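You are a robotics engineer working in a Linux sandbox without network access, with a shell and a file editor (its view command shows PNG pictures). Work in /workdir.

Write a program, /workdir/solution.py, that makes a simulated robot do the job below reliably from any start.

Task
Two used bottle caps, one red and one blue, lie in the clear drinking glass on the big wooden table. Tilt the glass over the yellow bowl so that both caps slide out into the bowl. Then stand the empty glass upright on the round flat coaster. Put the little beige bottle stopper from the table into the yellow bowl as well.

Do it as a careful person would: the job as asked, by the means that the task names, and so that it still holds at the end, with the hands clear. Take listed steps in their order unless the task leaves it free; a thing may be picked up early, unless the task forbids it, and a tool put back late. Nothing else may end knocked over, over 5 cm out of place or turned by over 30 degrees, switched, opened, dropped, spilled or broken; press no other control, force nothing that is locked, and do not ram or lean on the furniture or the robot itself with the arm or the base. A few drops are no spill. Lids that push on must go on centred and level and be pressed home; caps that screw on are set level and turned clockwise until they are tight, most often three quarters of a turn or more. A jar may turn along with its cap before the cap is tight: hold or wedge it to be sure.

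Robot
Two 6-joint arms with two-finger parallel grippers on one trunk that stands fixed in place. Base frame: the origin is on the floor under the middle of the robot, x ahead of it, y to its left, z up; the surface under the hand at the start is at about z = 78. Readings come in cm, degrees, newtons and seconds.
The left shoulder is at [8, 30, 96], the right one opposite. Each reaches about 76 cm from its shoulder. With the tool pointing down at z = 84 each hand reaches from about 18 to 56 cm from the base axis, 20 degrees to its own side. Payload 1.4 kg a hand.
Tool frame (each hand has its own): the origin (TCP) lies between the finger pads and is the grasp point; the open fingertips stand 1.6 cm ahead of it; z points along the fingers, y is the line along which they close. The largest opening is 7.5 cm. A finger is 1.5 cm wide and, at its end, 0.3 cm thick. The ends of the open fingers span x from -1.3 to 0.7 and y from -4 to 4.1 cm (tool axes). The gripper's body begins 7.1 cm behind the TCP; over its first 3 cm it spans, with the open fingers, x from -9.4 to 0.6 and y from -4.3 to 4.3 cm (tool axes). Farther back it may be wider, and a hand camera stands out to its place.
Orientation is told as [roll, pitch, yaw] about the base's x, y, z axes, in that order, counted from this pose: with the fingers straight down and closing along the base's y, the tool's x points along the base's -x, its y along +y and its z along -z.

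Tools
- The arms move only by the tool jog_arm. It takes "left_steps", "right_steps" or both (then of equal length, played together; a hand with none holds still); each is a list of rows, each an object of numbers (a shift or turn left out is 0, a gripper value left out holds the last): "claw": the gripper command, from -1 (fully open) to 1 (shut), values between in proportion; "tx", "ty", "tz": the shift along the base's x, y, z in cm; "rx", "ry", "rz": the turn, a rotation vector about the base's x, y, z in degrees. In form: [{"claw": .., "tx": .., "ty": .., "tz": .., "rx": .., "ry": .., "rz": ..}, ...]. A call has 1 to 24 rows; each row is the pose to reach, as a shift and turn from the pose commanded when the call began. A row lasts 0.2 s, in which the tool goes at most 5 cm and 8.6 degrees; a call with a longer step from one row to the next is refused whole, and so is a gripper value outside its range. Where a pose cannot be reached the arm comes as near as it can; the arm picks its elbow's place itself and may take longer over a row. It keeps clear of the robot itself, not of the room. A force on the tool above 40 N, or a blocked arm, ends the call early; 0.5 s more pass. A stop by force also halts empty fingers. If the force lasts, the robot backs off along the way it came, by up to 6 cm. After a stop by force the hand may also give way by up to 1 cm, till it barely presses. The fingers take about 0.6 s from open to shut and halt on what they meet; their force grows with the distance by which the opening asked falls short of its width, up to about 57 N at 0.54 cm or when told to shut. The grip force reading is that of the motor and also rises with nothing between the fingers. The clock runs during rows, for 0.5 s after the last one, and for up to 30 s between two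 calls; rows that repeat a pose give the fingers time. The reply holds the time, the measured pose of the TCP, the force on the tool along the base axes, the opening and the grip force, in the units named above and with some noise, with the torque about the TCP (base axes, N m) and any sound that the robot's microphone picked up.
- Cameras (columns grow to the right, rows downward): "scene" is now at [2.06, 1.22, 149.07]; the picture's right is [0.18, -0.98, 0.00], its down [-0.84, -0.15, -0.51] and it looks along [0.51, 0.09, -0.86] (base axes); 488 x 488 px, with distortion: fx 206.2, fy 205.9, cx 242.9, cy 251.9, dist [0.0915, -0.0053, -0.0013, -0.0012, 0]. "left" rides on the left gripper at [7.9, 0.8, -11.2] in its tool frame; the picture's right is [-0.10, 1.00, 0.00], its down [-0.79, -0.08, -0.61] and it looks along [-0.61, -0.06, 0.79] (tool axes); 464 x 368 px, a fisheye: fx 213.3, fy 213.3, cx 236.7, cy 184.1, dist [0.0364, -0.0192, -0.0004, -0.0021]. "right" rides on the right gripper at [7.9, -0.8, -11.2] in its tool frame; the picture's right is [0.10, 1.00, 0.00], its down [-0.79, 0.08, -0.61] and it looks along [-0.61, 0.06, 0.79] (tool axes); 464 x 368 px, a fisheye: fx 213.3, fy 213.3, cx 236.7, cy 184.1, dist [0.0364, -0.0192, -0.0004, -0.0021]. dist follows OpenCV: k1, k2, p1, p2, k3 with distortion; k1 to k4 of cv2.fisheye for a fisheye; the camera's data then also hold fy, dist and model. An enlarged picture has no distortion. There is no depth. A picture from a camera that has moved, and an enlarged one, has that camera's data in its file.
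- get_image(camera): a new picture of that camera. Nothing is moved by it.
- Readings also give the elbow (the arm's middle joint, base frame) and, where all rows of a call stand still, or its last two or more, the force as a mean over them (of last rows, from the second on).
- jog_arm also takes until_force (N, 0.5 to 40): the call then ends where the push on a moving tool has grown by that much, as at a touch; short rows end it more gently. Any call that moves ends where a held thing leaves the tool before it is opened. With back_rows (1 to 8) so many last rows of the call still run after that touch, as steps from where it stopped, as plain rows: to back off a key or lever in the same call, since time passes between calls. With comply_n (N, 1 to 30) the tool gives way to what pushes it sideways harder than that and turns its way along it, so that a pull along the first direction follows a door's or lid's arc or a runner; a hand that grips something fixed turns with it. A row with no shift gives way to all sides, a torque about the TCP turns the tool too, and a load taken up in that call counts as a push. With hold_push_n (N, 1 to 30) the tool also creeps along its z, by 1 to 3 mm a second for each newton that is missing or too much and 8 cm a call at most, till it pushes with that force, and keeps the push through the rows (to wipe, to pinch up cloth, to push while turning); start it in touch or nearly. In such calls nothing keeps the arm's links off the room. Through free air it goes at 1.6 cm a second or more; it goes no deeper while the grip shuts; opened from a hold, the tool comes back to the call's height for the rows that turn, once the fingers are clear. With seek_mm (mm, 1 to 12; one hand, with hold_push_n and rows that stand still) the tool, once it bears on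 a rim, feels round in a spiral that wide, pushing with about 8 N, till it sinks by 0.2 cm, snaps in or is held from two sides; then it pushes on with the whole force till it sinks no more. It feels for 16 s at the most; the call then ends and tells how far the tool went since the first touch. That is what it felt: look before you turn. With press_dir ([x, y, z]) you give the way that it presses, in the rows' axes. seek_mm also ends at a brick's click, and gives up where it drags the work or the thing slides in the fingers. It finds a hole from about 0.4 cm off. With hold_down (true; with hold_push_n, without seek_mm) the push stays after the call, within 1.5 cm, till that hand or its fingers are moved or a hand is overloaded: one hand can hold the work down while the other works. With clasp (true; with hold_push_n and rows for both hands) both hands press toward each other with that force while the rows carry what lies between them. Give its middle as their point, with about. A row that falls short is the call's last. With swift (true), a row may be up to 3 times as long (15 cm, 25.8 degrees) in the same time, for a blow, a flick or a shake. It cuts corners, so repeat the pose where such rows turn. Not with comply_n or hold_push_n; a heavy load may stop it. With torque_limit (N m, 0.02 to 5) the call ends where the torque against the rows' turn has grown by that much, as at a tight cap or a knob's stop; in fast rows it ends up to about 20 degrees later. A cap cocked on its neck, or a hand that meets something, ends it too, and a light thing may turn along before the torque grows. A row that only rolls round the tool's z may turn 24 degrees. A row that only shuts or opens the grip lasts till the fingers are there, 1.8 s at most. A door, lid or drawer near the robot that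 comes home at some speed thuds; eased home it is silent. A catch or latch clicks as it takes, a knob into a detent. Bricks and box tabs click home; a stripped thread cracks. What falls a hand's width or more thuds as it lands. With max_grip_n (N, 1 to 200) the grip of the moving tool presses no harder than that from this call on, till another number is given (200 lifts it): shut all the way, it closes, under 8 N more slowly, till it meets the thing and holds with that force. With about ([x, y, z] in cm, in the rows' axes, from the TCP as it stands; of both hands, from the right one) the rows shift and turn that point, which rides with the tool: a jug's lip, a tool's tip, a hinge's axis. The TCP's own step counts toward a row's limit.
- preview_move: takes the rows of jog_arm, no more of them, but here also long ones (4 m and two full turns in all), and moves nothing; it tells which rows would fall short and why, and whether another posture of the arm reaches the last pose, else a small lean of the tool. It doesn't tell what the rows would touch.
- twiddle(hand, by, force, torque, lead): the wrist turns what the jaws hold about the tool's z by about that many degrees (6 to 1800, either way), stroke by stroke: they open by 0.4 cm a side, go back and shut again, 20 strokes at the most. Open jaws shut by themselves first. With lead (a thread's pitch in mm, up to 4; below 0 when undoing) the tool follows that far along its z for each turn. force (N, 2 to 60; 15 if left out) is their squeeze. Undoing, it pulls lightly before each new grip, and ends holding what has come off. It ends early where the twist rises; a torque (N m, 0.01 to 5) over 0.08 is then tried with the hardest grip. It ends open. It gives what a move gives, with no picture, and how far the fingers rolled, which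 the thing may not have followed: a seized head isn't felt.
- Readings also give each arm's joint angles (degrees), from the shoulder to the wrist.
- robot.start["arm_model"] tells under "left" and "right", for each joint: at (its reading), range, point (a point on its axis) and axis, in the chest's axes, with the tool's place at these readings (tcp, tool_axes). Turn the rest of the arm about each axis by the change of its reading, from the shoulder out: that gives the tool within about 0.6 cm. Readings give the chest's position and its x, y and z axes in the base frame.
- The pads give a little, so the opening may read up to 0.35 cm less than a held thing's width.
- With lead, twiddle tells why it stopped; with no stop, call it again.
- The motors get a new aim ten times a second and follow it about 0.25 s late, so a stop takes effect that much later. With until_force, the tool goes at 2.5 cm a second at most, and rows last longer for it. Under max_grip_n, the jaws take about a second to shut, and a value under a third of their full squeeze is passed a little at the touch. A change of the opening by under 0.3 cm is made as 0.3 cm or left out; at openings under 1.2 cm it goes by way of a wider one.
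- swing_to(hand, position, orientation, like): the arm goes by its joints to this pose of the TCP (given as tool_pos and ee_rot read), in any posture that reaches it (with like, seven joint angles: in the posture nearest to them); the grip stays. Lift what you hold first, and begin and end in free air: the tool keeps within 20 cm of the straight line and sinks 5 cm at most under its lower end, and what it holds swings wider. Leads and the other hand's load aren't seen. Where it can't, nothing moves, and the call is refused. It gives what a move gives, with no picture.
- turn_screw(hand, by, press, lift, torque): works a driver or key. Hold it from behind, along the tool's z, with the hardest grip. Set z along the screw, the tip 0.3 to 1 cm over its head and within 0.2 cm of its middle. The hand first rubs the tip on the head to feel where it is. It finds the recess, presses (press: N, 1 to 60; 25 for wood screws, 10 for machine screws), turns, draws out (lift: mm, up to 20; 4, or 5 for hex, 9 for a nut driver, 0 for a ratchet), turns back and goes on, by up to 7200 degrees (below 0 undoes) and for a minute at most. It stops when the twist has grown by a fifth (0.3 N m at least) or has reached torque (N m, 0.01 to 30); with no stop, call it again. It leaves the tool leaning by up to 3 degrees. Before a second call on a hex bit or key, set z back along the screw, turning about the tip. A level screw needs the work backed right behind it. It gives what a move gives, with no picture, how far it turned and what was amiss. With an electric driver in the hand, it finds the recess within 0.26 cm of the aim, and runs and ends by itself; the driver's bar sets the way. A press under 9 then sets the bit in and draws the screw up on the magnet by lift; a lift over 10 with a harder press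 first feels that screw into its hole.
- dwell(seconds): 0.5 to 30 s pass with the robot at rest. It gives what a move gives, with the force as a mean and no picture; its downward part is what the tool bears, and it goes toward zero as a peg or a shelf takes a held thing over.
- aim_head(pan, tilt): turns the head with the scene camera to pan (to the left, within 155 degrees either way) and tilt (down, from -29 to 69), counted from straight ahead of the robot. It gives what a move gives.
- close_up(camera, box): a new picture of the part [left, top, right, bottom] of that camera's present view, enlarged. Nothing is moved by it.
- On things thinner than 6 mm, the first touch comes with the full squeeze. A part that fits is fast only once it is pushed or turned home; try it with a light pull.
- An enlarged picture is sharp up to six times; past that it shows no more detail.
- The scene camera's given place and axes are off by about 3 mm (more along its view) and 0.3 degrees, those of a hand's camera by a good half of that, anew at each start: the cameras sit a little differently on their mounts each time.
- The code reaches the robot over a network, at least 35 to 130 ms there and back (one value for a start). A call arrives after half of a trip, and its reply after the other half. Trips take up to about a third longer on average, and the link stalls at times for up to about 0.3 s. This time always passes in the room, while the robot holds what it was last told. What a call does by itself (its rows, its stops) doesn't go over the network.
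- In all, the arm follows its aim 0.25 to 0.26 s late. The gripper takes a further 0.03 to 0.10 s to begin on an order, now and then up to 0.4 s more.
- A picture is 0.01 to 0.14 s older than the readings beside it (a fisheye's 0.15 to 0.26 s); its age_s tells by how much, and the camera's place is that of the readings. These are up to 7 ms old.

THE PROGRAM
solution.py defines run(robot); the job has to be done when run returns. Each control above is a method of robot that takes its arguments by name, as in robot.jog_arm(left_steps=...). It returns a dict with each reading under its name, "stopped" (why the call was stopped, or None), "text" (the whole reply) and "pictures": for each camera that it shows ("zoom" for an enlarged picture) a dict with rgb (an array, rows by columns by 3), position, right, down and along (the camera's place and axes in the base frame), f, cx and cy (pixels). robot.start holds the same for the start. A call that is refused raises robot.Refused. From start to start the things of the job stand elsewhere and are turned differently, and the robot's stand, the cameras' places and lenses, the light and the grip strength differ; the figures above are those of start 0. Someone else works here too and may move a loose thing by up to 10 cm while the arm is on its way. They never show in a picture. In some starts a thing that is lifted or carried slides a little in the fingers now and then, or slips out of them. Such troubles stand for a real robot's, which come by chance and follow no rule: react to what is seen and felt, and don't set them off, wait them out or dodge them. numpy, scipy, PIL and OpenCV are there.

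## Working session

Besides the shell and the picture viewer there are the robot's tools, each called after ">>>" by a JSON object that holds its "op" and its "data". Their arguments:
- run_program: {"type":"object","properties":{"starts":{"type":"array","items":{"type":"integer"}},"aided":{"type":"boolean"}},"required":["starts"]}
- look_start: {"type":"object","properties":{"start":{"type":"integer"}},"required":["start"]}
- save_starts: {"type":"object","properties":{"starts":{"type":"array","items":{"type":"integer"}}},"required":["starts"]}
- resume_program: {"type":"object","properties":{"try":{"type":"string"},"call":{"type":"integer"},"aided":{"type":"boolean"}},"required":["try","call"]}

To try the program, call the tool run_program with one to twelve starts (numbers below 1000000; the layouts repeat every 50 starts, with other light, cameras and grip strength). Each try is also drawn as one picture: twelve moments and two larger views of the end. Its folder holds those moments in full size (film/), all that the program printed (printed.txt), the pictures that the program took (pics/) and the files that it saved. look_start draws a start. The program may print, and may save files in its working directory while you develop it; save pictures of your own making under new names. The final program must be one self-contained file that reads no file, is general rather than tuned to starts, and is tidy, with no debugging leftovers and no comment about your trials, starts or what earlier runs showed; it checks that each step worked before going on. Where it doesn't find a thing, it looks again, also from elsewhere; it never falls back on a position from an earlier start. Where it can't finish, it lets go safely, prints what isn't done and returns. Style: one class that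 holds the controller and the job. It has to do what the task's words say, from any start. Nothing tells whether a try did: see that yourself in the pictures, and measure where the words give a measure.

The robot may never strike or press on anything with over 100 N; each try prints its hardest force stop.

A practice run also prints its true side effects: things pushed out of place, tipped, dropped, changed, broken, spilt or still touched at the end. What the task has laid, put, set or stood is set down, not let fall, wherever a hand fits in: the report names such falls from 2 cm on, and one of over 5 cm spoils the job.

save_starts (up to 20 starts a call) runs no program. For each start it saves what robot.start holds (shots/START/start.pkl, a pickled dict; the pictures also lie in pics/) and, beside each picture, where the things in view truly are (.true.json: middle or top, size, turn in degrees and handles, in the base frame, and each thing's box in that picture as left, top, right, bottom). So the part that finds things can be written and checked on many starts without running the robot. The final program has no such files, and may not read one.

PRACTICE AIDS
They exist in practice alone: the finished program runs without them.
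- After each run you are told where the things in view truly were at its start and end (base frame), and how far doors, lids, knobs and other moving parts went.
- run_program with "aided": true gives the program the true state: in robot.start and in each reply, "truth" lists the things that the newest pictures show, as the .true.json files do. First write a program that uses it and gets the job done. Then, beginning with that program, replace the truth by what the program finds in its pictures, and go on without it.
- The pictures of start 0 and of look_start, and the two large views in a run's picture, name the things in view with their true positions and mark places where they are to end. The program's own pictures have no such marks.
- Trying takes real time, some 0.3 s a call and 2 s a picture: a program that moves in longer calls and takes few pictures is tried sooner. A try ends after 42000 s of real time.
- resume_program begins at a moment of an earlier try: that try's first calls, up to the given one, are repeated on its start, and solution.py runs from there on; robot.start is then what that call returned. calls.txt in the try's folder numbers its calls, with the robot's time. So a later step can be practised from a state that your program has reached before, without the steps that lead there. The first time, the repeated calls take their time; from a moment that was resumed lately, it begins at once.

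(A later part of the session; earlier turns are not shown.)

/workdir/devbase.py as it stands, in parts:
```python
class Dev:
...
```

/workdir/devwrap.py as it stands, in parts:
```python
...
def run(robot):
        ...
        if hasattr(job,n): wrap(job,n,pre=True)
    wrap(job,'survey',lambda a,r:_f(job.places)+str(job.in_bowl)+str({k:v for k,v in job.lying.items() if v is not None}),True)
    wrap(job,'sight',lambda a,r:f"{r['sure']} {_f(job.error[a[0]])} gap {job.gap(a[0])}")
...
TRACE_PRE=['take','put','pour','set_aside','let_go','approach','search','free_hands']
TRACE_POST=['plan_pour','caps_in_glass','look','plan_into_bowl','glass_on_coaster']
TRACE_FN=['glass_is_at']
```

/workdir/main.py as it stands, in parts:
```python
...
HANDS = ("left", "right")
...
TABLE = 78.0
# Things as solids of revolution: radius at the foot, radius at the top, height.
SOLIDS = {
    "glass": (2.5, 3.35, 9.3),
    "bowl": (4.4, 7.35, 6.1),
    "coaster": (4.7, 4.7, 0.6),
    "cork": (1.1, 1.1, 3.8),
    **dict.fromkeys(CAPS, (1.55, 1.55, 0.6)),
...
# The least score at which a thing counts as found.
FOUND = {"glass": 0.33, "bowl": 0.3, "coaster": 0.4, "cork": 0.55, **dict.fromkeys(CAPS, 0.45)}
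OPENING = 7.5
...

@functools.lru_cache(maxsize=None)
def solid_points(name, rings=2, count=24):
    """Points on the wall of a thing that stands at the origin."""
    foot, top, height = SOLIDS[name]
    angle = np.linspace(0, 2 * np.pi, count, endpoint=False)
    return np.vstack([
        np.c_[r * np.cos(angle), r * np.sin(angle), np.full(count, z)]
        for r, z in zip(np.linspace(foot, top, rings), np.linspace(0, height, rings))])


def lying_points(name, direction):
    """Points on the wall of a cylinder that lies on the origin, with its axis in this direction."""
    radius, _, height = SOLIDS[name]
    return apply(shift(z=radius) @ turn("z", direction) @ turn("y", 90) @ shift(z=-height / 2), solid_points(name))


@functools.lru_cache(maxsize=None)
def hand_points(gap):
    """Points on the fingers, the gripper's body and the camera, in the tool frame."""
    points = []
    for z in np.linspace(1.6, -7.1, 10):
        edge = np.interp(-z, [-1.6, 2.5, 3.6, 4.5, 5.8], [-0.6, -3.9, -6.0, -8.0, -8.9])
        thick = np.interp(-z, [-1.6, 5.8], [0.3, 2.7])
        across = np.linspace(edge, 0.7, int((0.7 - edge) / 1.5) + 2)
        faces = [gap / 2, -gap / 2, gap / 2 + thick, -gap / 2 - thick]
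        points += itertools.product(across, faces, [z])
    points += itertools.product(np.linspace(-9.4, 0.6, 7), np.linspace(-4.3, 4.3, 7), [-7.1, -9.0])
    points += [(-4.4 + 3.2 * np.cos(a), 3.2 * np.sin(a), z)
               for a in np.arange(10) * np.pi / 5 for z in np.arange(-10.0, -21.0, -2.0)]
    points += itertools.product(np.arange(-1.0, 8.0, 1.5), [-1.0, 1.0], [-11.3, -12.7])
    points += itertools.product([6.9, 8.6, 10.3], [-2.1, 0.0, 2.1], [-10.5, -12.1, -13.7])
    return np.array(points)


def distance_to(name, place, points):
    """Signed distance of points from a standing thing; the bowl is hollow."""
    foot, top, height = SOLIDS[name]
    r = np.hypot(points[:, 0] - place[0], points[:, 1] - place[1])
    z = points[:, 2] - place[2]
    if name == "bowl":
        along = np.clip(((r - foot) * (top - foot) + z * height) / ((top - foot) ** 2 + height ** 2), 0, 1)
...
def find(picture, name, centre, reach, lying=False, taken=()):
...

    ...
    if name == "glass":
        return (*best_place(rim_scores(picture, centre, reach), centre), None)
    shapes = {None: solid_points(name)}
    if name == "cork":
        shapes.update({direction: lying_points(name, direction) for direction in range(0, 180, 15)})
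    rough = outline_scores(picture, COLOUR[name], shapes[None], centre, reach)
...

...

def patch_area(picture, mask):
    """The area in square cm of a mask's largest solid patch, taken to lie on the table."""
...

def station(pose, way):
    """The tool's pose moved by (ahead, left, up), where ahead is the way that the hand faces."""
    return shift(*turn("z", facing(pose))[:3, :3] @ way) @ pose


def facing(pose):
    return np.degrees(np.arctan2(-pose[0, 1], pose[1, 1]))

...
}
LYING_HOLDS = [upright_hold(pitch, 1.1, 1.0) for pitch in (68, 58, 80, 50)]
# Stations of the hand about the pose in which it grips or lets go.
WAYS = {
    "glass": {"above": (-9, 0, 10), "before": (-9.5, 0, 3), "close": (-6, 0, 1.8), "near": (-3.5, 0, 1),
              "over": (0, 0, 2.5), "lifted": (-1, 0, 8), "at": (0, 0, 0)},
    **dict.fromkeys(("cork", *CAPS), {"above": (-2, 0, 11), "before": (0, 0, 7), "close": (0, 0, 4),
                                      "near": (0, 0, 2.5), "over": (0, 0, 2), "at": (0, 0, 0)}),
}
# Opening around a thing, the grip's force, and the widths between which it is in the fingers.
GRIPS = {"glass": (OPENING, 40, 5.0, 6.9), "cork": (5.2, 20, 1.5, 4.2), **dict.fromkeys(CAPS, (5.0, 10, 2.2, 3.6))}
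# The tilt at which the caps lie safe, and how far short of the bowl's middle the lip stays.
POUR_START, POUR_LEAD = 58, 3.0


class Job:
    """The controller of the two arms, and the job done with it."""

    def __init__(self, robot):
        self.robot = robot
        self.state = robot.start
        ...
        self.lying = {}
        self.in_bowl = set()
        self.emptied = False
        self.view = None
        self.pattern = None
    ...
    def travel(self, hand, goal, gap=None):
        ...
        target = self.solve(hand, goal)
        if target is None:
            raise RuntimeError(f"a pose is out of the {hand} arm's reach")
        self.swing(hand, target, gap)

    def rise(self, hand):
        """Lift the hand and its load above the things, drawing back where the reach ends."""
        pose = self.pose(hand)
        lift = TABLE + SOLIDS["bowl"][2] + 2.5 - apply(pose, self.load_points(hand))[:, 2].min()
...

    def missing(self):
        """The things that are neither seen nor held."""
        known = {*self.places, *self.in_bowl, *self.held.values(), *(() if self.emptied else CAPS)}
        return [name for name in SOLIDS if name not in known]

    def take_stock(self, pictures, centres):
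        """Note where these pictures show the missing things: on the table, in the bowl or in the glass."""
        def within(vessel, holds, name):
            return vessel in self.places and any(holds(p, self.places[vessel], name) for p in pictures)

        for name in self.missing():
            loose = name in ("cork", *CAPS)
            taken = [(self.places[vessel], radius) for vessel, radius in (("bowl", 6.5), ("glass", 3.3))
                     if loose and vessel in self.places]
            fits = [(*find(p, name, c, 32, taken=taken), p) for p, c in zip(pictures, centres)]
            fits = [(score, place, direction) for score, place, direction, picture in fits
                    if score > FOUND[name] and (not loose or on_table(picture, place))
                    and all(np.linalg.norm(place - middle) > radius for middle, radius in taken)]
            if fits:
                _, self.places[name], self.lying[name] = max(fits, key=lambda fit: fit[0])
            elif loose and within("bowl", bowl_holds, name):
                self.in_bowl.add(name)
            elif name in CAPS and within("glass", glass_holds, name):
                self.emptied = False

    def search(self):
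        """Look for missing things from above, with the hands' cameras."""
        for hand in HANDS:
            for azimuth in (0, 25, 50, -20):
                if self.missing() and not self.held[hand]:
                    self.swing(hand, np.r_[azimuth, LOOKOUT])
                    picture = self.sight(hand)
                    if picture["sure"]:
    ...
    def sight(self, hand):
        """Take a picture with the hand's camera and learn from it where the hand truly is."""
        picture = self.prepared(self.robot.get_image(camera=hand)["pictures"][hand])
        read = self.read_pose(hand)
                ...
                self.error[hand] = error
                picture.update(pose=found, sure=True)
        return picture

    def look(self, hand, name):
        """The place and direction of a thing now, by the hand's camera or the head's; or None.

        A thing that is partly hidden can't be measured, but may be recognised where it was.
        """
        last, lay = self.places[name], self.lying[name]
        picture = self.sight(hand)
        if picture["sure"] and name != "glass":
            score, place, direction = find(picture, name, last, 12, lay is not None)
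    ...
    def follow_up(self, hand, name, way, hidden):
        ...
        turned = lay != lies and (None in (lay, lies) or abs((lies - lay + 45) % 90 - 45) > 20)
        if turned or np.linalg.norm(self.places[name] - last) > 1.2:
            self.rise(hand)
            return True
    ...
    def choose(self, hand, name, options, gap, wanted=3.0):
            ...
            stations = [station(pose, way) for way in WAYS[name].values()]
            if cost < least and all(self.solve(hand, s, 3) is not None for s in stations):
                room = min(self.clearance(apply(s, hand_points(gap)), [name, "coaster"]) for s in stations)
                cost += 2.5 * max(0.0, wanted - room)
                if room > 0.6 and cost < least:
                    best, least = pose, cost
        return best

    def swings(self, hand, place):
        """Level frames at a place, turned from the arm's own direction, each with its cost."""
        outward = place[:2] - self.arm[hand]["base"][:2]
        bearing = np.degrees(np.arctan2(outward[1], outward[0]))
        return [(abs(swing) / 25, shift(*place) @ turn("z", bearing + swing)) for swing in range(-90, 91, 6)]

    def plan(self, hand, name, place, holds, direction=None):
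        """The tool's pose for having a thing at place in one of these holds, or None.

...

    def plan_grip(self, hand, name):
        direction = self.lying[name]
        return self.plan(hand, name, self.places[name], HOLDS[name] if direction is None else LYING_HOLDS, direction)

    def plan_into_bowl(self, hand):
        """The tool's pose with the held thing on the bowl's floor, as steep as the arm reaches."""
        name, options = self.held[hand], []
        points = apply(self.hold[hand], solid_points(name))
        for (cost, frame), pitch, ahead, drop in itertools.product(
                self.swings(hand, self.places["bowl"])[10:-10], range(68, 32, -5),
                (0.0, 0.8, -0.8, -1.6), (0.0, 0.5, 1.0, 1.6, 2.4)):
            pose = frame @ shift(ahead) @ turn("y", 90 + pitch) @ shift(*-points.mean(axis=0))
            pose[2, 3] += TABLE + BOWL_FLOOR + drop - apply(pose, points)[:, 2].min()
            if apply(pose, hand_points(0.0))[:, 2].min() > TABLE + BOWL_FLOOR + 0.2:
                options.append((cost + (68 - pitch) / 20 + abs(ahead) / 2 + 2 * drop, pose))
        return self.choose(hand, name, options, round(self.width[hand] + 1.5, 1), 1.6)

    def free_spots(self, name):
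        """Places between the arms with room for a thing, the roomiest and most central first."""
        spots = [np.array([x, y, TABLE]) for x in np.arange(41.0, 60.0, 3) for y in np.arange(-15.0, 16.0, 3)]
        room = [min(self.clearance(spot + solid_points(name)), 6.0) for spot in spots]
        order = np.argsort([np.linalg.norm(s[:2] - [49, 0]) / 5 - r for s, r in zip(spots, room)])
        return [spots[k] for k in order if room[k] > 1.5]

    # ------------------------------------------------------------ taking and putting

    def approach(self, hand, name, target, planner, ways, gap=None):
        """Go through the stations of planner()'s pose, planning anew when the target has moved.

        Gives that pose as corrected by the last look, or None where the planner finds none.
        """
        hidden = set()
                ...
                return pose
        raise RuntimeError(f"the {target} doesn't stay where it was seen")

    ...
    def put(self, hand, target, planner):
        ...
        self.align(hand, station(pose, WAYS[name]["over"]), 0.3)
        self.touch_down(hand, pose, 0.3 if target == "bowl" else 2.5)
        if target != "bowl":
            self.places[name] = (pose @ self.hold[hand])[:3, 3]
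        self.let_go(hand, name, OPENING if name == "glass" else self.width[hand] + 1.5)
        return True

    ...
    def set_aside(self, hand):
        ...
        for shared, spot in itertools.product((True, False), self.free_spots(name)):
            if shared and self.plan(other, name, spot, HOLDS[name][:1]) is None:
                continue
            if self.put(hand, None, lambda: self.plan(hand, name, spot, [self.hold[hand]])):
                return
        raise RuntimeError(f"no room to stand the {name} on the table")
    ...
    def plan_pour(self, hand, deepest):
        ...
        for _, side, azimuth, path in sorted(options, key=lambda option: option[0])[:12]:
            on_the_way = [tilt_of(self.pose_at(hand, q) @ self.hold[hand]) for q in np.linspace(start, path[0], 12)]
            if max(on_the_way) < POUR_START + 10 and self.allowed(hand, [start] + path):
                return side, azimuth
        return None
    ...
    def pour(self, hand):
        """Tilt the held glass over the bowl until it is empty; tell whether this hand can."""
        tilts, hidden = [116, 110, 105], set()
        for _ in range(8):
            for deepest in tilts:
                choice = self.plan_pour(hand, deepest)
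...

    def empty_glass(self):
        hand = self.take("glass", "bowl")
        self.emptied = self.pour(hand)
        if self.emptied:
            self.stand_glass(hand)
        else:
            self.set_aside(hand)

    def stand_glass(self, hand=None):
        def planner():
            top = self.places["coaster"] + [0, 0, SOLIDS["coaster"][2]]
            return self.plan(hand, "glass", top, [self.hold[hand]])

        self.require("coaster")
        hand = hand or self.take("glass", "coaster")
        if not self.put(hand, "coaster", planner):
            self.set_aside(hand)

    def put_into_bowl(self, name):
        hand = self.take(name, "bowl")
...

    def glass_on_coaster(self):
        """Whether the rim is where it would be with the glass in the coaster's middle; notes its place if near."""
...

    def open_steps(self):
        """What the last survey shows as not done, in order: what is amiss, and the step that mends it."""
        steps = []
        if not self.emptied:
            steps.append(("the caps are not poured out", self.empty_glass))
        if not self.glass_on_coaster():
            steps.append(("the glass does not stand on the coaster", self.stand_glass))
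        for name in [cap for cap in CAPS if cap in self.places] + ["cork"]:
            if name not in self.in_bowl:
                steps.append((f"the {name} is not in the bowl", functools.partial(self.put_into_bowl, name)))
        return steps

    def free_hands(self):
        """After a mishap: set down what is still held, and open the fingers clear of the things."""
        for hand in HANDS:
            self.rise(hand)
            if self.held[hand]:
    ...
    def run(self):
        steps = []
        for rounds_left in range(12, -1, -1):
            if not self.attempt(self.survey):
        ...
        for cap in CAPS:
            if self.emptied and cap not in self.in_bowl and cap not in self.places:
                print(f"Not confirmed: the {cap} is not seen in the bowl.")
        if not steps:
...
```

View /workdir/v/m0.png

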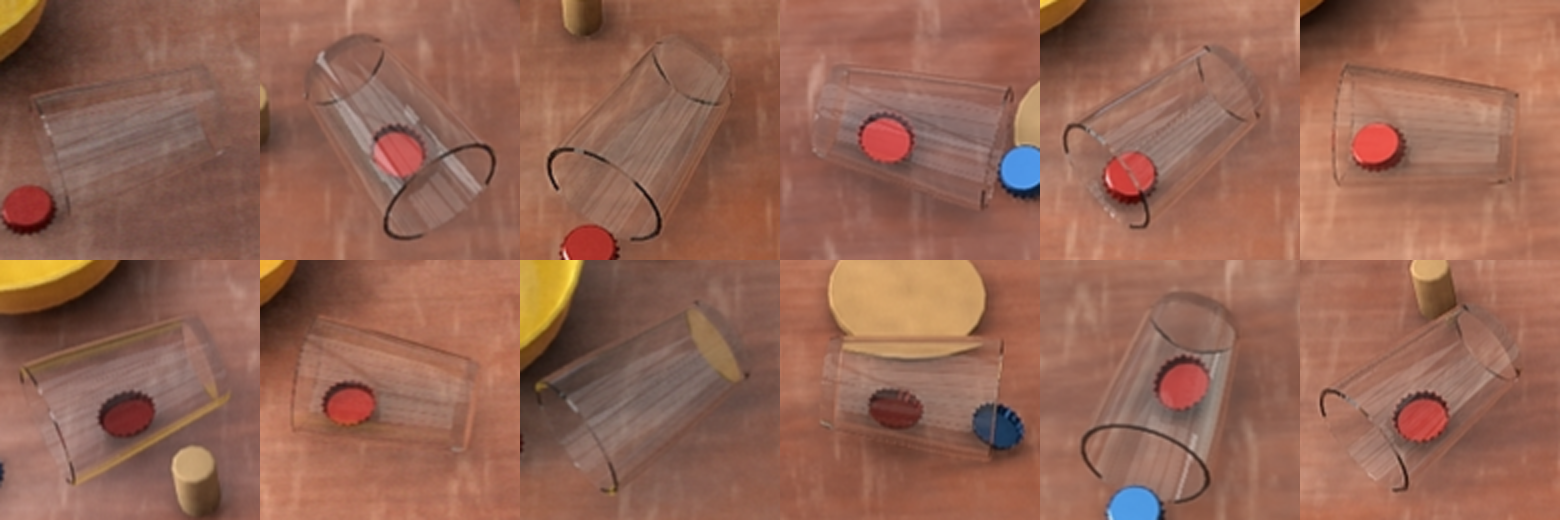

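```bash
cd /workdir && cat > t46.py <<'EOF'
import pickle,sys,time
from fitg import *
from multiprocessing import Pool
np.set_printoptions(linewidth=200,suppress=True,precision=2)
data=pickle.load(open('lying.pkl','rb'))
def lying_pose(place,direction):
    return shift(*place)@turn('z',direction)@shift(z=2.9)@turn('y',86)@shift(z=-4.65)
def pale(picture,centre,reach):
    n=int(reach/0.5); grid=level_grid(centre[:2]-n*0.5,[2*n+1]*2,TABLE+2.9,0.5)
    wood=cv2.erode(np.uint8(picture['wood']),np.ones((5,5)))
    w=sample(picture,wood,grid); r=sample(picture,cv2.GaussianBlur(picture['ruddy']*wood,(0,0),1.5),grid); w=sample(picture,cv2.GaussianBlur(np.float32(wood),(0,0),1.5),grid)
    mean=lambda s: cv2.GaussianBlur(r,(0,0),s)/(cv2.GaussianBlur(w,(0,0),s)+1e-3)
    return (mean(12)-mean(4))*(cv2.GaussianBlur(w,(0,0),4)>0.5),grid
def one(D):
    o=[]
    for p,y in zip(D['pics'],(32,0,-32)):
        p.update(layers(p)); s,grid=pale(p,np.array([52.,y]),32)
        for _ in range(3):
            k=np.unravel_index(s.argmax(),s.shape); c=grid[k].copy(); v=s[k]; s[np.linalg.norm(grid-c,axis=2)<5]=0
            o.append((v,np.linalg.norm(c[:2]-D['c'][:2]),p,c))
    o.sort(key=lambda x:-x[0]); out=[]
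    for v,dist,p,c in o[:4]:
        c[2]=TABLE; best=np.r_[c[:2],0]
        for span,step,sa,st in((2.4,.3,180,8),(.45,.15,8,2)):
            P=best+np.array(list(itertools.product(*[np.arange(-span,span+.01,step)]*2,np.arange(-sa,sa,st))))
            base={a:lying_pose(np.zeros(3),a) for a in np.unique(P[:,2])}
            M=np.array([base[a] for a in P[:,2]]); M[:,:3,3]+=np.c_[P[:,:2],np.full(len(P),TABLE)]
            s=glass_scores(p,M); best=P[s.argmax()]
            if sa>100: flip=s[abs((P[:,2]-best[2]+180)%360-180)>90].max()/s.max()
        out.append('%.3f d%.1f s%.2f f%.2f e%s a%d'%(v,dist,s.max(),flip,(best[:2]-D['c'][:2]).round(1),best[2]))
    return D['tag'][-3:]+' '+' | '.join(out)
if __name__=='__main__':
    cv2.setNumThreads(1)
    with Pool() as pool: print('\n'.join(pool.map(one,data)))
EOF
time python t46.py
```

```text
150 0.075 d0.9 s0.28 f0.85 e[-2.3 -0.6] a-78 | 0.067 d0.7 s0.20 f0.84 e[-2.5 -0.8] a-70 | 0.060 d56.2 s0.21 f0.82 e[ 4.5 58.1] a-180 | 0.041 d13.3 s0.12 f0.81 e[13.8 -1.2] a-76
151 0.067 d0.1 s0.44 f0.63 e[0.1 0.2] a-150 | 0.046 d4.3 s0.18 f0.79 e[-4.1 -3.6] a-100 | 0.045 d5.0 s0.21 f0.83 e[-2.3 -1.9] a-134 | 0.038 d23.5 s0.15 f0.98 e[-0.6 21.6] a-2
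152 0.110 d64.2 s0.24 f0.89 e[ 8.8 62. ] a-180 | 0.109 d71.9 s0.24 f0.81 e[32.5 64.9] a-12 | 0.083 d0.3 s0.41 f0.55 e[-0.  -0.1] a150 | 0.059 d65.2 s0.26 f0.92 e[12.7 62.3] a16
153 0.090 d2.0 s0.43 f0.52 e[0.1 0.2] a-108 | 0.068 d2.8 s0.24 f0.96 e[-1.2 -2.6] a-6 | 0.052 d19.9 s0.09 f0.99 e[16.1 14.7] a-60 | 0.047 d3.2 s0.22 f0.83 e[-0.8  4.6] a-94
154 0.073 d0.9 s0.39 f0.58 e[ 0.1 -0.1] a134 | 0.045 d2.9 s0.16 f0.84 e[0.8 4.2] a102 | 0.040 d23.9 s0.28 f0.80 e[ -7.  -22.6] a-84 | 0.040 d14.8 s0.17 f0.96 e[-1.7 14.1] a-94
155 0.062 d0.6 s0.33 f0.67 e[-2.9  0.1] a94 | 0.058 d2.0 s0.23 f0.85 e[0.1 0.4] a94 | 0.035 d14.8 s0.23 f0.88 e[-10.6   9.7] a92 | 0.035 d31.9 s0.24 f0.82 e[-14.4 -27.7] a-84
156 0.070 d0.7 s0.36 f0.83 e[-0.2 -0. ] a122 | 0.061 d0.7 s0.32 f0.79 e[-0.1 -0. ] a122 | 0.043 d5.0 s0.26 f0.81 e[-3.7  6.1] a-158 | 0.041 d27.4 s0.19 f0.87 e[-10.8 -25.4] a-80
158 0.098 d63.0 s0.24 f0.98 e[22.9 59.4] a-12 | 0.097 d58.5 s0.23 f0.90 e[ 1.  56.4] a20 | 0.066 d58.6 s0.26 f0.73 e[ 2.7 57.3] a12 | 0.064 d0.5 s0.37 f0.69 e[ 0.  -0.1] a80
160 0.092 d0.6 s0.43 f0.54 e[ 0.2 -0.1] a130 | 0.078 d0.6 s0.31 f0.81 e[ 0.2 -0.1] a130 | 0.041 d19.2 s0.13 f0.99 e[16.9  0.7] a-112 | 0.037 d27.9 s0.23 f0.89 e[ -4.5 -26.6] a-84
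162 0.127 d1.3 s0.61 f0.48 e[0.  0.1] a-100 | 0.045 d4.5 s0.24 f0.86 e[0.2 2.8] a98 | 0.044 d4.8 s0.17 f0.84 e[-3.6 -5.7] a158 | 0.041 d14.4 s0.26 f0.57 e[-11.6  -7.8] a-84
163 0.071 d1.5 s0.36 f0.57 e[ 0.3 -0.2] a164 | 0.049 d19.9 s0.11 f0.89 e[21.1  6.4] a-60 | 0.038 d18.8 s0.13 f0.94 e[-0.4 19.4] a52 | 0.036 d18.3 s0.14 f0.93 e[-1.1 18.4] a90
164 0.064 d1.2 s0.37 f0.91 e[0.1 0. ] a136 | 0.059 d1.2 s0.36 f0.87 e[0.1 0. ] a136 | 0.044 d12.3 s0.15 f0.73 e[-2.9 10.1] a92 | 0.042 d12.0 s0.21 f0.83 e[-3.  10.1] a94
real	0m18.000s
user	0m34.444s
sys	0m0.722s
```

```bash
cd /workdir && cat > t47.py <<'EOF'
import pickle,sys,time,types
from main import *
from t46 import lying_pose,data
J=Job(types.SimpleNamespace(start=data[0]['start'])); J.places={}
H=[(f,p,(turn('z',180) if f else np.eye(4))@upright_hold(p,h,0.5)) for f,p,h in((0,33,4.2),(0,27,5.5),(0,40,3.6),(1,36,5.5),(1,43,4.5),(1,52,4))]
for f,p,hold in H:
    pts=apply(np.linalg.inv(hold),hand_points(7.5)); 
    n={}
    for hand in HANDS:
        n[hand]=sum(any(all(J.solve(hand,shift(z=z)@fr@np.linalg.inv(hold),3) is not None for z in(0,10)) for c,fr in J.swings(hand,np.array([x,y,TABLE]))) for x in np.arange(41.,60,3) for y in np.arange(-15.,16,3))
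    print(f,p,'low %.1f'%pts[:,2].min(),n)
for place in([44,0],[50,8],[56,0],[50,22],[60,15],[45,-20]):
    s=''
    for d in range(0,360,10):
        G=lying_pose(np.r_[place,TABLE],d); ok=[(hand,f) for hand in HANDS for f,p,hold in H if all(J.solve(hand,shift(z=z)@G@np.linalg.inv(hold),3) is not None for z in(0,9))]
        s+='.' if not ok else 'N' if any(not f for h,f in ok) else 'f'
    print(place,s)
EOF
python t47.py
```

```text
0 33 low 1.6 {'left': 77, 'right': 77}
0 27 low 1.3 {'left': 77, 'right': 77}
0 40 low 2.4 {'left': 74, 'right': 74}
1 36 low 2.0 {'left': 61, 'right': 61}
1 43 low 2.2 {'left': 60, 'right': 60}
1 52 low 2.8 {'left': 55, 'right': 55}
[44, 0] ......NNNfffffNNNfffNNNfffffNNN.....
[50, 8] .......NNNffffffNffffNNNffffN.......
[56, 0] .........NfffffffffffffffffN........
[50, 22] ........NNNNfffffffffffNNNN.........
[60, 15] ..........NffffffffffffN............
[45, -20] .........NNNNNNffffffffffNNNNNN.....
```

```bash
cd /workdir && cp main.py main_v5.py && cat > edit9.py <<'EOF'
s=open('main_v5.py').read()
def rep(a,b):
    global s
    assert s.count(a)==1,(s.count(a),a)
    s=s.replace(a,b)
def between(a,b,new):
    global s
    assert s.count(a)==1,(s.count(a),a)
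    i=s.index(a); j=s.index(b,i)
    s=s[:i]+new+s[j:]

rep('''# Things as solids of revolution: radius at the foot, radius at the top, height.
SOLIDS = {
    "glass": (2.5, 3.35, 9.3),
''','''# Things as solids of revolution: radius at the foot, radius at the top, height.
# The glass goes by another name, and by the room that it takes, if it falls over.
SOLIDS = {
    "glass": (2.5, 3.35, 9.3),
    "fallen glass": (5.0, 5.0, 6.5),
''')
rep('''FOUND = {"glass": 0.33, "bowl": 0.3, "coaster": 0.4, "cork": 0.55, **dict.fromkeys(CAPS, 0.45)}''',
'''FOUND = {"glass": 0.33, "fallen glass": 0.3, "bowl": 0.3, "coaster": 0.4, "cork": 0.55,
         **dict.fromkeys(CAPS, 0.45)}''')

rep('''@functools.lru_cache(maxsize=None)
def hand_points(gap):''','''def fallen_pose(place, direction):
    """The pose of a glass that lies with its middle over place and its mouth in this direction."""
    return shift(*place) @ turn("z", direction) @ shift(z=2.9) @ turn("y", 86) @ shift(z=-SOLIDS["glass"][2] / 2)


@functools.lru_cache(maxsize=None)
def hand_points(gap):''')

rep('''        return (*best_place(rim_scores(picture, centre, reach), centre), None)
''','''        return (*best_place(rim_scores(picture, centre, reach), centre), None)
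    if name == "fallen glass":
        return max((fit_fallen(picture, spot) for spot in pale_spots(picture, centre, reach)), key=lambda fit: fit[0])
''')

between('''@functools.lru_cache(maxsize=None)
def glass_lines():''','def patch_area(','''@functools.lru_cache(maxsize=None)
def glass_lines():
    """Short strokes on and beside the walls, rim and foot of a glass seen along x, and their weights."""
    def wall(side, out, z):
        radius = np.interp(z, [0.5, 4.2, 9.3], [2.5, 2.93, 3.25]) + out
        return -0.15 * radius, side * radius, z

    def ring(radius, z, angle):
        return radius * np.cos(angle), radius * np.sin(angle), z

    arcs = ((3.22, 9.35, 0, 1), (3.22, 9.35, np.pi, 1), (2.4, 0.62, 0, 1), (2.4, 0.7, np.pi, 0.5),
            (2.45, -0.08, np.pi, 1))
    strokes = [(wall(side, out, z), wall(side, out, z + 0.1), weight / 78)
               for side in (-1, 1) for z in np.linspace(0.6, 8.8, 12)
               for out, weight in ((-0.25, 0.5), (0.0, 0.5), (0.4, -1.0))]
    strokes += [(ring(radius, z + up, angle), ring(radius, z + up, angle + 0.03), share * weight / 52)
                for radius, z, half, share in arcs for angle in half + np.linspace(-1.2, 1.2, 8)
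                for up, weight in ((-0.4, -0.5), (0.0, 1.0), (0.4, -0.5))]
    return np.array([stroke[:2] for stroke in strokes]), np.array([stroke[2] for stroke in strokes])


def glass_scores(picture, poses):
    """How well a view from the side shows the glass's lines at each of these poses."""
    strokes, weights = glass_lines()
    field, scores = line_directions(picture["grey"]), []
    for part in np.array_split(np.array(poses), len(poses) // 500 + 1):
        axes, feet = part[:, :3, :3], part[:, :3, 3]
        rays = np.einsum("nji,nj->in", axes, feet - picture["pose"][:3, 3])
        axes = axes @ Rotation.from_rotvec(np.outer(np.arctan2(rays[1], rays[0]), [0, 0, 1])).as_matrix()
        pixels = project(picture, strokes @ axes.transpose(0, 2, 1)[:, None] + feet[:, None, None]).astype(np.float32)
        seen = cv2.remap(field, pixels[:, :, 0].copy(), None, cv2.INTER_LINEAR)
        angle = 2 * np.arctan2(*(pixels[:, :, 1] - pixels[:, :, 0]).T[::-1]).T
        scores.append((seen[..., 0] * np.cos(angle) + seen[..., 1] * np.sin(angle)) @ weights)
    return np.concatenate(scores)


def glass_is_at(picture, place):
    """Whether a view from the side shows the glass standing at place, and no better outline around it."""
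    eye = picture["pose"][:2, 3]
    distance = np.linalg.norm(place[:2] - eye)
    bearing = np.degrees(np.arctan2(*(place[:2] - eye)[::-1]))
    tries = list(itertools.product(np.arange(-32.0, 32.1, 0.5), np.arange(max(12.0 - distance, -10.0), 10.0, 0.6)))
    scores = glass_scores(picture, [shift(*eye, place[2]) @ turn("z", bearing + swing) @ shift(distance + farther)
                                    for swing, farther in tries])
    swing, farther = tries[scores.argmax()]
    return scores.max() > 0.22 and abs(np.radians(swing)) * distance < 0.7 and abs(farther) < 2.3


def glass_slide(picture, pose):
    """How far along its axis a held glass shows from this pose; it may be a little off in other ways too."""
    middle = SOLIDS["glass"][2] / 2
    tries = np.array(list(itertools.product(
        np.arange(-1.0, 1.1, 0.5), np.arange(-0.4, 0.5, 0.2), np.arange(-5.0, 1.1, 0.125), range(-15, 16, 5))))
    scores = glass_scores(picture, [pose @ shift(x, y, z + middle) @ turn("y", lean) @ shift(z=-middle)
                                    for x, y, z, lean in tries])
    scores -= abs(tries) @ [0.05, 0.0, 0.005, 0.003]
    return tries[scores.argmax(), 2] if scores.max() > 0.22 else 0.0


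def pale_spots(picture, centre, reach):
    """The three places around a centre where the wood looks palest, as it does through a lying glass."""
    cells = int(2 * reach)
    grid = level_grid(centre[:2] - cells / 2, [2 * cells + 1] * 2, TABLE + 2.9, 0.5)
    wood = cv2.erode(np.float32(picture["wood"]), np.ones((5, 5)))
    ruddy, share = [sample(picture, cv2.GaussianBlur(a, (0, 0), 1.5), grid) for a in (picture["ruddy"] * wood, wood)]
    wide, narrow = [cv2.GaussianBlur(np.dstack([ruddy, share]), (0, 0), sigma) + 1e-4 for sigma in (12, 4)]
    pale = (wide[..., 0] / wide[..., 1] - narrow[..., 0] / narrow[..., 1]) * (narrow[..., 1] > 0.5)
    for _ in range(3):
        spot = grid.reshape(-1, 3)[pale.argmax()]
        pale[np.linalg.norm(grid - spot, axis=2) < 5] = -1
        yield np.r_[spot[:2], TABLE]


def fit_fallen(picture, spot):
    """Score, place and direction of the glass as it lies near a spot."""
    best = np.r_[spot[:2], 0.0]
    for reach, step, swing, notch in ((2.1, 0.3, 180, 8), (0.45, 0.15, 8, 2)):
        across = np.arange(-reach, reach + 0.01, step)
        tries = best + list(itertools.product(across, across, range(-swing, swing, notch)))
        scores = glass_scores(picture, [fallen_pose((x, y, TABLE), direction) for x, y, direction in tries])
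        best = tries[(scores - 0.02 * np.linalg.norm(tries[:, :2] - spot[:2], axis=1)).argmax()]
    return scores.max(), np.r_[best[:2], TABLE], best[2]


''')

between('def station(pose, way):','def facing(','''def station(pose, way):
    """The tool's pose moved by (ahead, up), where ahead is level and goes the way of the fingers."""
    forward = turn("z", facing(pose))[:2, 0]
    return shift(*np.copysign(1, forward @ pose[:2, 2]) * way[0] * forward, way[1]) @ pose


''')
between('''LYING_HOLDS = [''','# The tilt at which','''LYING_HOLDS = [upright_hold(pitch, 1.1, 1.0) for pitch in (68, 58, 80, 50)]
# Holds for a fallen glass: those in which it can be stood up, some of them with the hand
# upside down, and then those in which it can only be laid round.
FALLEN_HOLDS = [turn("z", roll) @ upright_hold(pitch, height, 0.5) for roll, pitch, height in (
    (0, 33, 4.2), (180, 36, 5.5), (0, 27, 5.5), (180, 43, 4.5), (180, 52, 4.0),
    (0, -5, 4.6), (0, -20, 4.6), (0, -35, 4.6), (0, 10, 4.6))]
# Stations of the hand about the pose in which it grips or lets go.
WAYS = {
    "glass": {"above": (-9, 10), "before": (-9.5, 3), "close": (-6, 1.8), "near": (-3.5, 1),
              "over": (0, 2.5), "lifted": (-1, 8), "at": (0, 0)},
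    "fallen glass": {"above": (-2, 10), "before": (-1, 8), "close": (0, 6), "near": (0, 4.5),
                     "over": (0, 2.5), "at": (0, 0)},
    **dict.fromkeys(("cork", *CAPS), {"above": (-2, 11), "before": (0, 7), "close": (0, 4),
                                      "near": (0, 2.5), "over": (0, 2), "at": (0, 0)}),
}
# Opening around a thing, the grip's force, and the widths between which it is in the fingers.
GRIPS = {"cork": (5.2, 20, 1.5, 4.2), **dict.fromkeys(CAPS, (5.0, 10, 2.2, 3.6)),
         **dict.fromkeys(("glass", "fallen glass"), (OPENING, 40, 5.0, 6.9))}
''')
rep('''        self.in_bowl = set()
        self.emptied = False
''','''        self.inside = {"bowl": set(), "glass": set(CAPS)}
''')

between('    def missing(self):','    def search(self):','''    def missing(self):
        """The things that are neither seen, nor held, nor known to be in the bowl or the glass."""
        known = {*self.places, *self.held.values(), *self.inside["bowl"], *self.inside["glass"]}
        if known & {"glass", "fallen glass"}:
            known |= {"glass", "fallen glass"}
        return [name for name in SOLIDS if name not in known]

    def take_stock(self, pictures, centres):
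        """Note where these pictures show the missing things: on the table, in the bowl or in the glass."""
        def within(vessel, holds, name):
            return vessel in self.places and any(holds(p, self.places[vessel], name) for p in pictures)

        for name in SOLIDS:
            if name not in self.missing():
                continue
            loose = name in ("fallen glass", "cork", *CAPS)
            taken = [(self.places[vessel], radius) for vessel, radius in (("bowl", 6.5), ("glass", 3.3))
                     if loose and vessel in self.places]
            fits = [(*find(p, name, c, 32, taken=taken), p) for p, c in zip(pictures, centres)]
            fits = [(score, place, direction) for score, place, direction, picture in fits
                    if score > FOUND[name] and (not loose or on_table(picture, place))
                    and all(np.linalg.norm(place - middle) > radius for middle, radius in taken)]
            if fits:
                _, self.places[name], self.lying[name] = max(fits, key=lambda fit: fit[0])
                if name == "fallen glass":
                    self.inside["glass"].clear()
            elif name in ("cork", *CAPS) and within("bowl", bowl_holds, name):
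                self.inside["bowl"].add(name)
            elif name in CAPS and within("glass", glass_holds, name):
                self.inside["glass"].add(name)

''')

rep('''        """Take a picture with the hand's camera and learn from it where the hand truly is."""
''','''        """Take a picture with the hand's camera; learn where the hand truly is, and a glass in it."""
''')
rep('''                picture.update(pose=found, sure=True)
        return picture
''','''                picture.update(pose=found, sure=True)
        if self.held[hand] == "glass" and self.hold[hand][0, 2] < 0:
            slide = glass_slide(picture, self.pose(hand) @ self.hold[hand])
            if abs(slide) > 0.8:
                self.hold[hand] = self.hold[hand] @ shift(z=slide)
        return picture

    def held_by_rim(self, hand):
        """Whether the glass has slid down so far that little of it is left above the fingers."""
        return np.linalg.inv(self.hold[hand])[2, 3] > SOLIDS["glass"][2] - 2.6
''')
rep('''        last, lay = self.places[name], self.lying[name]
        found = self.look(hand, name)
''','''        last, lay, hold = self.places[name], self.lying[name], self.hold[hand]
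        found = self.look(hand, name)
''')
rep('''        if turned or np.linalg.norm(self.places[name] - last) > 1.2:
''','''        if turned or np.linalg.norm(self.places[name] - last) > 1.2 or self.hold[hand] is not hold:
''')

rep('''            if cost < least and all(self.solve(hand, s, 3) is not None for s in stations):
                room = min(self.clearance(apply(s, hand_points(gap)), [name, "coaster"]) for s in stations)
                cost += 2.5 * max(0.0, wanted - room)
                if room > 0.6 and cost < least:
                    best, least = pose, cost
        return best
''','''            if cost < least and all(self.solve(hand, s, 3) is not None for s in stations):
                room = min(self.clearance(apply(s, hand_points(gap)), [name, "coaster"]) for s in stations)
                cost += 2.5 * max(0.0, wanted - room)
                if (room > 0.6 and cost < least and apply(pose, hand_points(gap))[:, 2].min() > TABLE - 0.3
                        and not self.spills(hand, self.solve(hand, stations[0]))):
                    best, least = pose, cost
        return best

    def spills(self, hand, goal):
        """Whether a held glass would tip too far on the way to these joint readings."""
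        if self.held[hand] != "glass":
            return False
        tilts = [tilt_of(self.pose_at(hand, q) @ self.hold[hand]) for q in np.linspace(self.joints(hand), goal, 12)]
        return max(tilts) > max(POUR_START + 10, tilts[0] + 4)
''')
between('    def plan_grip(self, hand, name):','    def free_spots(','''    def plan_grip(self, hand, name):
        place, direction = self.places[name], self.lying[name]
        if name == "fallen glass":
            poses = [fallen_pose(place, direction) @ np.linalg.inv(hold) for hold in FALLEN_HOLDS]
            return self.choose(hand, name, list(enumerate(poses)), OPENING, 1.5)
        return self.plan(hand, name, place, HOLDS[name] if direction is None else LYING_HOLDS, direction)

    def plan_rest(self, hand, spot):
        """The tool's pose with the held thing on the table; a fallen glass points its mouth at the robot."""
        name, hold = self.held[hand], self.hold[hand]
        if name != "fallen glass":
            return self.plan(hand, name, spot, [hold])
        options = [(abs(swing) / 30, shift(*spot) @ turn("z", 180 + swing) @ np.linalg.inv(hold))
                   for swing in range(-70, 71, 10)]
        return self.choose(hand, name, options, OPENING)

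    def plan_into(self, hand, vessel):
        """The tool's pose with the held thing on the bowl's floor or just over the glass's mouth."""
        name, options = self.held[hand], []
        points = apply(self.hold[hand], solid_points(name))
        level, aheads = (BOWL_FLOOR, (0.0, 0.8, -0.8, -1.6)) if vessel == "bowl" else (SOLIDS[vessel][2] + 0.8, [0.0])
        level += self.places[vessel][2]
        for (cost, frame), pitch, ahead, drop in itertools.product(
                self.swings(hand, self.places[vessel])[10:-10], range(68, 32, -5), aheads, (0.0, 0.5, 1.0, 1.6, 2.4)):
            pose = frame @ shift(ahead) @ turn("y", 90 + pitch) @ shift(*-points.mean(axis=0))
            pose[2, 3] += level + drop - apply(pose, points)[:, 2].min()
            if apply(pose, hand_points(0.0))[:, 2].min() > level + 0.2:
                options.append((cost + (68 - pitch) / 20 + abs(ahead) / 2 + 2 * drop, pose))
        return self.choose(hand, name, options, round(self.width[hand] + 1.5, 1), 1.6)

''')
rep('''                if target is None:
                    self.sight(hand)
                    continue
''','''                if target is None:
                    hold = self.hold[hand]
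                    self.sight(hand)
                    if self.hold[hand] is not hold:
                        break
                    continue
''')
rep('''        raise RuntimeError(f"the {target} doesn't stay where it was seen")''',
'''        raise RuntimeError(f"the {target or name} doesn't stay where it was seen")''')
rep('''        self.touch_down(hand, pose, 0.3 if target == "bowl" else 2.5)
        if target != "bowl":
            self.places[name] = (pose @ self.hold[hand])[:3, 3]
        self.let_go(hand, name, OPENING if name == "glass" else self.width[hand] + 1.5)
''','''        self.touch_down(hand, pose, 0.3 if target in self.inside else 2.5)
        if target not in self.inside:
            self.places[name] = (pose @ self.hold[hand])[:3, 3]
        self.let_go(hand, name, min(self.width[hand] + 1.5, OPENING))
''')
rep('''            if shared and self.plan(other, name, spot, HOLDS[name][:1]) is None:
                continue
            if self.put(hand, None, lambda: self.plan(hand, name, spot, [self.hold[hand]])):
''','''            if shared and name in HOLDS and self.plan(other, name, spot, HOLDS[name][:1]) is None:
                continue
            if self.put(hand, None, lambda: self.plan_rest(hand, spot)):
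''')
rep('''            on_the_way = [tilt_of(self.pose_at(hand, q) @ self.hold[hand]) for q in np.linspace(start, path[0], 12)]
            if max(on_the_way) < POUR_START + 10 and self.allowed(hand, [start] + path):
''','''            if not self.spills(hand, path[0]) and self.allowed(hand, [start] + path):
''')
rep('''        """Tilt the held glass over the bowl until it is empty; tell whether this hand can."""
        tilts, hidden = [116, 110, 105], set()
        for _ in range(8):
''','''        """Tilt the held glass over the bowl until it is empty; tell whether this hand and hold can."""
        tilts, hidden = [116, 110, 105], set()
        self.sight(hand)
        for _ in range(8):
            if self.held_by_rim(hand):
                return False
''')
between('    def empty_glass(self):','    def stand_glass(','''    def empty_glass(self):
        hand = self.take("glass", "bowl")
        if self.pour(hand):
            self.inside["glass"].clear()
            self.stand_glass(hand)
        else:
            self.set_aside(hand)

    def right_glass(self):
        """Stand a fallen glass up; if the hand's hold doesn't allow that, lay it round for a better one."""
        hand = self.take("fallen glass", "fallen glass")
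        mouth = 180 * round((self.lying["fallen glass"] - facing(self.pose(hand))) / 180)
        upright = self.hold[hand] @ fallen_pose((0, 0, 0), mouth)
        if upright[2, 2] < -0.35:
            self.held[hand], self.hold[hand] = "glass", upright
        self.set_aside(hand)

''')
between('    def put_into_bowl(self, name):','    def glass_on_coaster(','''    def put_into(self, vessel, name):
        hand = self.take(name, vessel)
        if not self.put(hand, vessel, lambda: self.plan_into(hand, vessel)):
            self.set_aside(hand)

''')
between('    def open_steps(self):','    def free_hands(','''    def open_steps(self):
        """What the last survey shows as not done, in order: what is amiss, and the step that mends it."""
        steps = []
        if "fallen glass" in self.places:
            steps.append(("the glass lies on its side", self.right_glass))
        steps += [(f"the {cap} lies on the table", functools.partial(self.put_into, "glass", cap))
                  for cap in CAPS if cap in self.places]
        if self.inside["glass"]:
            steps.append(("the caps are not poured out", self.empty_glass))
        if not self.glass_on_coaster():
            steps.append(("the glass does not stand on the coaster", self.stand_glass))
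        if "cork" not in self.inside["bowl"]:
            steps.append(("the cork is not in the bowl", functools.partial(self.put_into, "bowl", "cork")))
        return steps

''')
rep('range(12, -1, -1)','range(16, -1, -1)')
rep('''            if self.emptied and cap not in self.in_bowl and cap not in self.places:
''','''            if cap in self.missing():
''')
open('main.py','w').write(s)
EOF
python edit9.py && python -c "import main" && grep -n "emptied\|in_bowl" main.py; sed -i "s/str(job.in_bowl)/str(job.inside)/; s/'plan_into_bowl'/'plan_into'/; s/TRACE_FN=\['glass_is_at'\]/TRACE_FN=['glass_is_at','glass_slide']/" devwrap.py
cat > t48.py <<'EOF'
"""glass_is_at: old against new, at the true place and displaced ones"""
import sys,pickle,types,glob,main_v5
from main import *
from multiprocessing import Pool
def one(d):
    log=pickle.load(open(d+'/log.pkl','rb')); J=Job(types.SimpleNamespace(start=log[0][1])); o=[]
    for k,(n,r,st) in enumerate(log[:-1]):
        if n in HANDS and log[k+1][0]=='close_up' and not r['job']['held'][n] and 'glass' in r['job']['places']:
            j=log[k+1][1]['job']; J.state=st; J.error=j['error']; p=J.prepared(r['pictures'][n]); p['pose']=J.pose(n)@np.linalg.inv(J.read_pose(n))@p['pose']
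            g=j['places']['glass']
            if np.linalg.norm(J.pose(n)[:2,3]-g[:2])>11 or J.gap(n)<7: continue
            f=turn('z',facing(J.pose(n)))[:3,:3]
            o.append([fn(p,g+f@e) for fn in(main_v5.glass_is_at,glass_is_at) for e in([0,0,0],[0,1.5,0],[4,0,0])])
    return o
if __name__=='__main__':
    cv2.setNumThreads(1)
    with Pool() as pool: R=np.array(sum(pool.map(one,sorted(glob.glob('runs/01[01]_*'))),[]))
    print(len(R),R.sum(0))
EOF
python t48.py
```

```text
1201:        raise RuntimeError("the glass is not emptied over the bowl")
112 [110   1   0 110   0   0]
```

```bash
cd /workdir && cat scen_drop.py && cat > scen_drop.py <<'EOF'

_jog=Job.jog; _n=[0]
def _j(self,hand,commands,gap=None,**o):
    if self.held[hand]=='glass' and not _n[0] and self.pose(hand)[2,3]>86 and len(commands)>6:
        _n[0]=1
        _jog(self,hand,commands[:3],gap,**o)
        start=self.chain(hand,self.command[hand])[3]
        rows=[dict(as_row(difference(start,self.chain(hand,q)[3])),claw=-1.0) for q in commands[3:7]]
        self.state=self.robot.jog_arm(**{hand+'_steps':rows}); self.command[hand]=self.joints(hand); self.held[hand]=None
        raise RuntimeError('test: glass let go')
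    _jog(self,hand,commands,gap,**o)
Job.jog=_j
EOF
cat main.py scen_drop.py devwrap.py > solution.py
```

```text
_pour=Job.pour; _jog=Job.jog
def _p(self,hand):
    if not hasattr(self,'_armed'): self._armed=1
    return _pour(self,hand)
def _j(self,hand,commands,gap=None,**o):
    if getattr(self,'_armed',0)==1:
        self._armed=2
        n=3+int(abs(self.places['bowl'][1])*7)%5
        start=self.chain(hand,self.command[hand])[3]
        rows=[as_row(difference(start,self.chain(hand,q)[3])) for q in commands[:n+2]]
        for r in rows[n-1:]: r['claw']=-1.0
        self.robot.jog_arm(**{hand+'_steps':rows}); self.command[hand]=commands[len(rows)-1]
        return _jog(self,hand,[self.command[hand]]*3,0.0)
    return _jog(self,hand,commands,gap,**o)
Job.pour=_p; Job.jog=_j
```

>>> {"op": "run_program", "data": {"starts": [162,163,164,165,166,167], "aided": true}}

```text
start 162: the program ran to its end; ended at 543 s after 280 calls; force stops 0; side effects: none; picture: runs/016_start162/film.png
truly, at the start (base frame, cm): ribbed glass middle [56.0, 0.0, 82.7], turned 90.0 degrees; enamel bowl middle [62.6, 15.6, 81.1], turned -128.0 degrees; cork coaster middle [64.0, -10.4, 78.3], turned 88.0 degrees; cork middle [49.0, 1.8, 79.9], turned 87.0 degrees
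truly, at the end (base frame, cm): ribbed glass middle [64.6, -10.6, 83.3], turned -173.0 degrees; enamel bowl middle [62.6, 15.6, 81.1], turned -128.0 degrees; used crown cap middle [64.9, 15.9, 78.7], turned -42.0 degrees; used crown cap middle [51.1, -20.8, 78.3], turned 141.0 degrees; cork coaster middle [64.0, -10.4, 78.3], turned 88.0 degrees; cork middle [61.2, 14.6, 79.5], turned 108.0 degrees
Mishap: test: glass let go
Not confirmed: the blue cap is not seen in the bowl.
The glass stands empty on the coaster, and the cork is in the bowl.

start 163: the program ran to its end; ended at 853 s after 479 calls; force stops 0; side effects: none; picture: runs/016_start163/film.png
truly, at the start (base frame, cm): ribbed glass middle [51.0, 0.0, 82.7], turned 90.0 degrees; enamel bowl middle [57.5, 31.1, 81.1], turned 45.0 degrees; cork coaster middle [43.8, -32.0, 78.3], turned 76.0 degrees; cork middle [43.8, 0.1, 79.9], turned 119.0 degrees
truly, at the end (base frame, cm): ribbed glass middle [44.5, -32.1, 83.3], turned -112.0 degrees; enamel bowl middle [57.5, 31.1, 81.1], turned 45.0 degrees; used crown cap middle [56.8, 29.3, 78.7], turned 70.0 degrees; used crown cap middle [56.7, 32.7, 78.7], turned -110.0 degrees; cork coaster middle [43.8, -32.0, 78.3], turned 76.0 degrees; cork middle [59.5, 30.6, 79.5], turned 68.0 degrees
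Mishap: test: glass let go
Mishap: the red cap slipped out of the right hand
Mishap: the red cap slipped out of the right hand
Mishap: the left arm was held up: it left its path
Mishap: the red cap slipped out of the right hand
Mishap: the red cap slipped out of the right hand
Mishap: the red cap slipped out of the right hand
The glass stands empty on the coaster, and the cork is in the bowl.

start 164: the program ran to its end; ended at 436 s after 236 calls; force stops 0; side effects: old crown on the floor; picture: runs/016_start164/film.png
truly, at the start (base frame, cm): ribbed glass middle [56.0, 5.0, 82.7], turned 90.0 degrees; enamel bowl middle [59.6, 34.5, 81.1], turned 144.0 degrees; cork coaster middle [55.1, -13.4, 78.3], turned -13.0 degrees; cork middle [58.2, 14.9, 79.9], turned -87.0 degrees
truly, at the end (base frame, cm): ribbed glass middle [55.5, -13.6, 83.3], turned -139.0 degrees; enamel bowl middle [59.6, 34.5, 81.1], turned 144.0 degrees; used crown cap middle [60.6, 32.2, 78.7], turned 93.0 degrees; used crown cap middle [14.4, 49.0, 0.3], turned 125.0 degrees; cork coaster middle [55.1, -13.4, 78.3], turned -13.0 degrees; cork middle [57.3, 33.9, 79.5], turned -125.0 degrees
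Mishap: test: glass let go
Not confirmed: the blue cap is not seen in the bowl.
The glass stands empty on the coaster, and the cork is in the bowl.

start 165: the program ran to its end; ended at 821 s after 419 calls; force stops 0; side effects: old crown on the floor; picture: runs/016_start165/film.png
truly, at the start (base frame, cm): ribbed glass middle [56.0, -5.0, 82.7], turned 90.0 degrees; enamel bowl middle [64.2, 28.9, 81.1], turned -133.0 degrees; cork coaster middle [68.2, -20.6, 78.3], turned 173.0 degrees; cork middle [48.1, -9.8, 79.9], turned -45.0 degrees
truly, at the end (base frame, cm): ribbed glass middle [68.6, -20.4, 83.3], turned -172.0 degrees; enamel bowl middle [64.2, 28.9, 81.1], turned -133.0 degrees; used crown cap middle [62.7, 26.8, 78.7], turned -149.0 degrees; cork coaster middle [68.2, -20.6, 78.3], turned 173.0 degrees; cork middle [64.1, 29.1, 80.3], turned 5.0 degrees
Mishap: test: glass let go
Mishap: the right arm was held up: it left its path
Mishap: the right arm was held up: it left its path
Not confirmed: the blue cap is not seen in the bowl.
The glass stands empty on the coaster, and the cork is in the bowl.

start 166: the program ran to its end; ended at 486 s after 243 calls; force stops 0; side effects: old crown on the floor; old crown on the floor; picture: runs/016_start166/film.png
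truly, at the start (base frame, cm): ribbed glass middle [46.0, -5.0, 82.7], turned 90.0 degrees; enamel bowl middle [61.1, 8.0, 81.1], turned -145.0 degrees; cork coaster middle [58.2, -19.4, 78.3], turned -158.0 degrees; cork middle [43.3, 2.0, 79.9], turned -119.0 degrees
truly, at the end (base frame, cm): ribbed glass middle [58.9, -19.4, 83.3], turned -56.0 degrees; enamel bowl middle [61.1, 8.0, 81.1], turned -145.0 degrees; used crown cap middle [-31.5, 42.1, 0.3], turned -166.0 degrees; cork coaster middle [58.2, -19.4, 78.3], turned -158.0 degrees; cork middle [61.7, 7.7, 79.5], turned 160.0 degrees
Mishap: test: glass let go
Not confirmed: the red cap is not seen in the bowl.
Not confirmed: the blue cap is not seen in the bowl.
The glass stands empty on the coaster, and the cork is in the bowl.

start 167: the program ran to its end; ended at 624 s after 346 calls; force stops 0; side effects: old crown on the floor; picture: runs/016_start167/film.png
truly, at the start (base frame, cm): ribbed glass middle [56.0, 5.0, 82.7], turned 90.0 degrees; enamel bowl middle [65.6, 35.6, 81.1], turned 106.0 degrees; cork coaster middle [67.6, -10.1, 78.3], turned 140.0 degrees; cork middle [46.3, 19.8, 79.9], turned 169.0 degrees
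truly, at the end (base frame, cm): ribbed glass middle [68.1, -10.3, 83.3], turned -53.0 degrees; enamel bowl middle [65.6, 35.6, 81.1], turned 106.0 degrees; used crown cap middle [66.0, 35.5, 78.7], turned 32.0 degrees; cork coaster middle [67.6, -10.1, 78.3], turned 140.0 degrees; cork middle [66.7, 35.6, 80.9], turned -171.0 degrees
Mishap: test: glass let go
Not confirmed: the blue cap is not seen in the bowl.
The glass stands empty on the coaster, and the cork is in the bowl.
```

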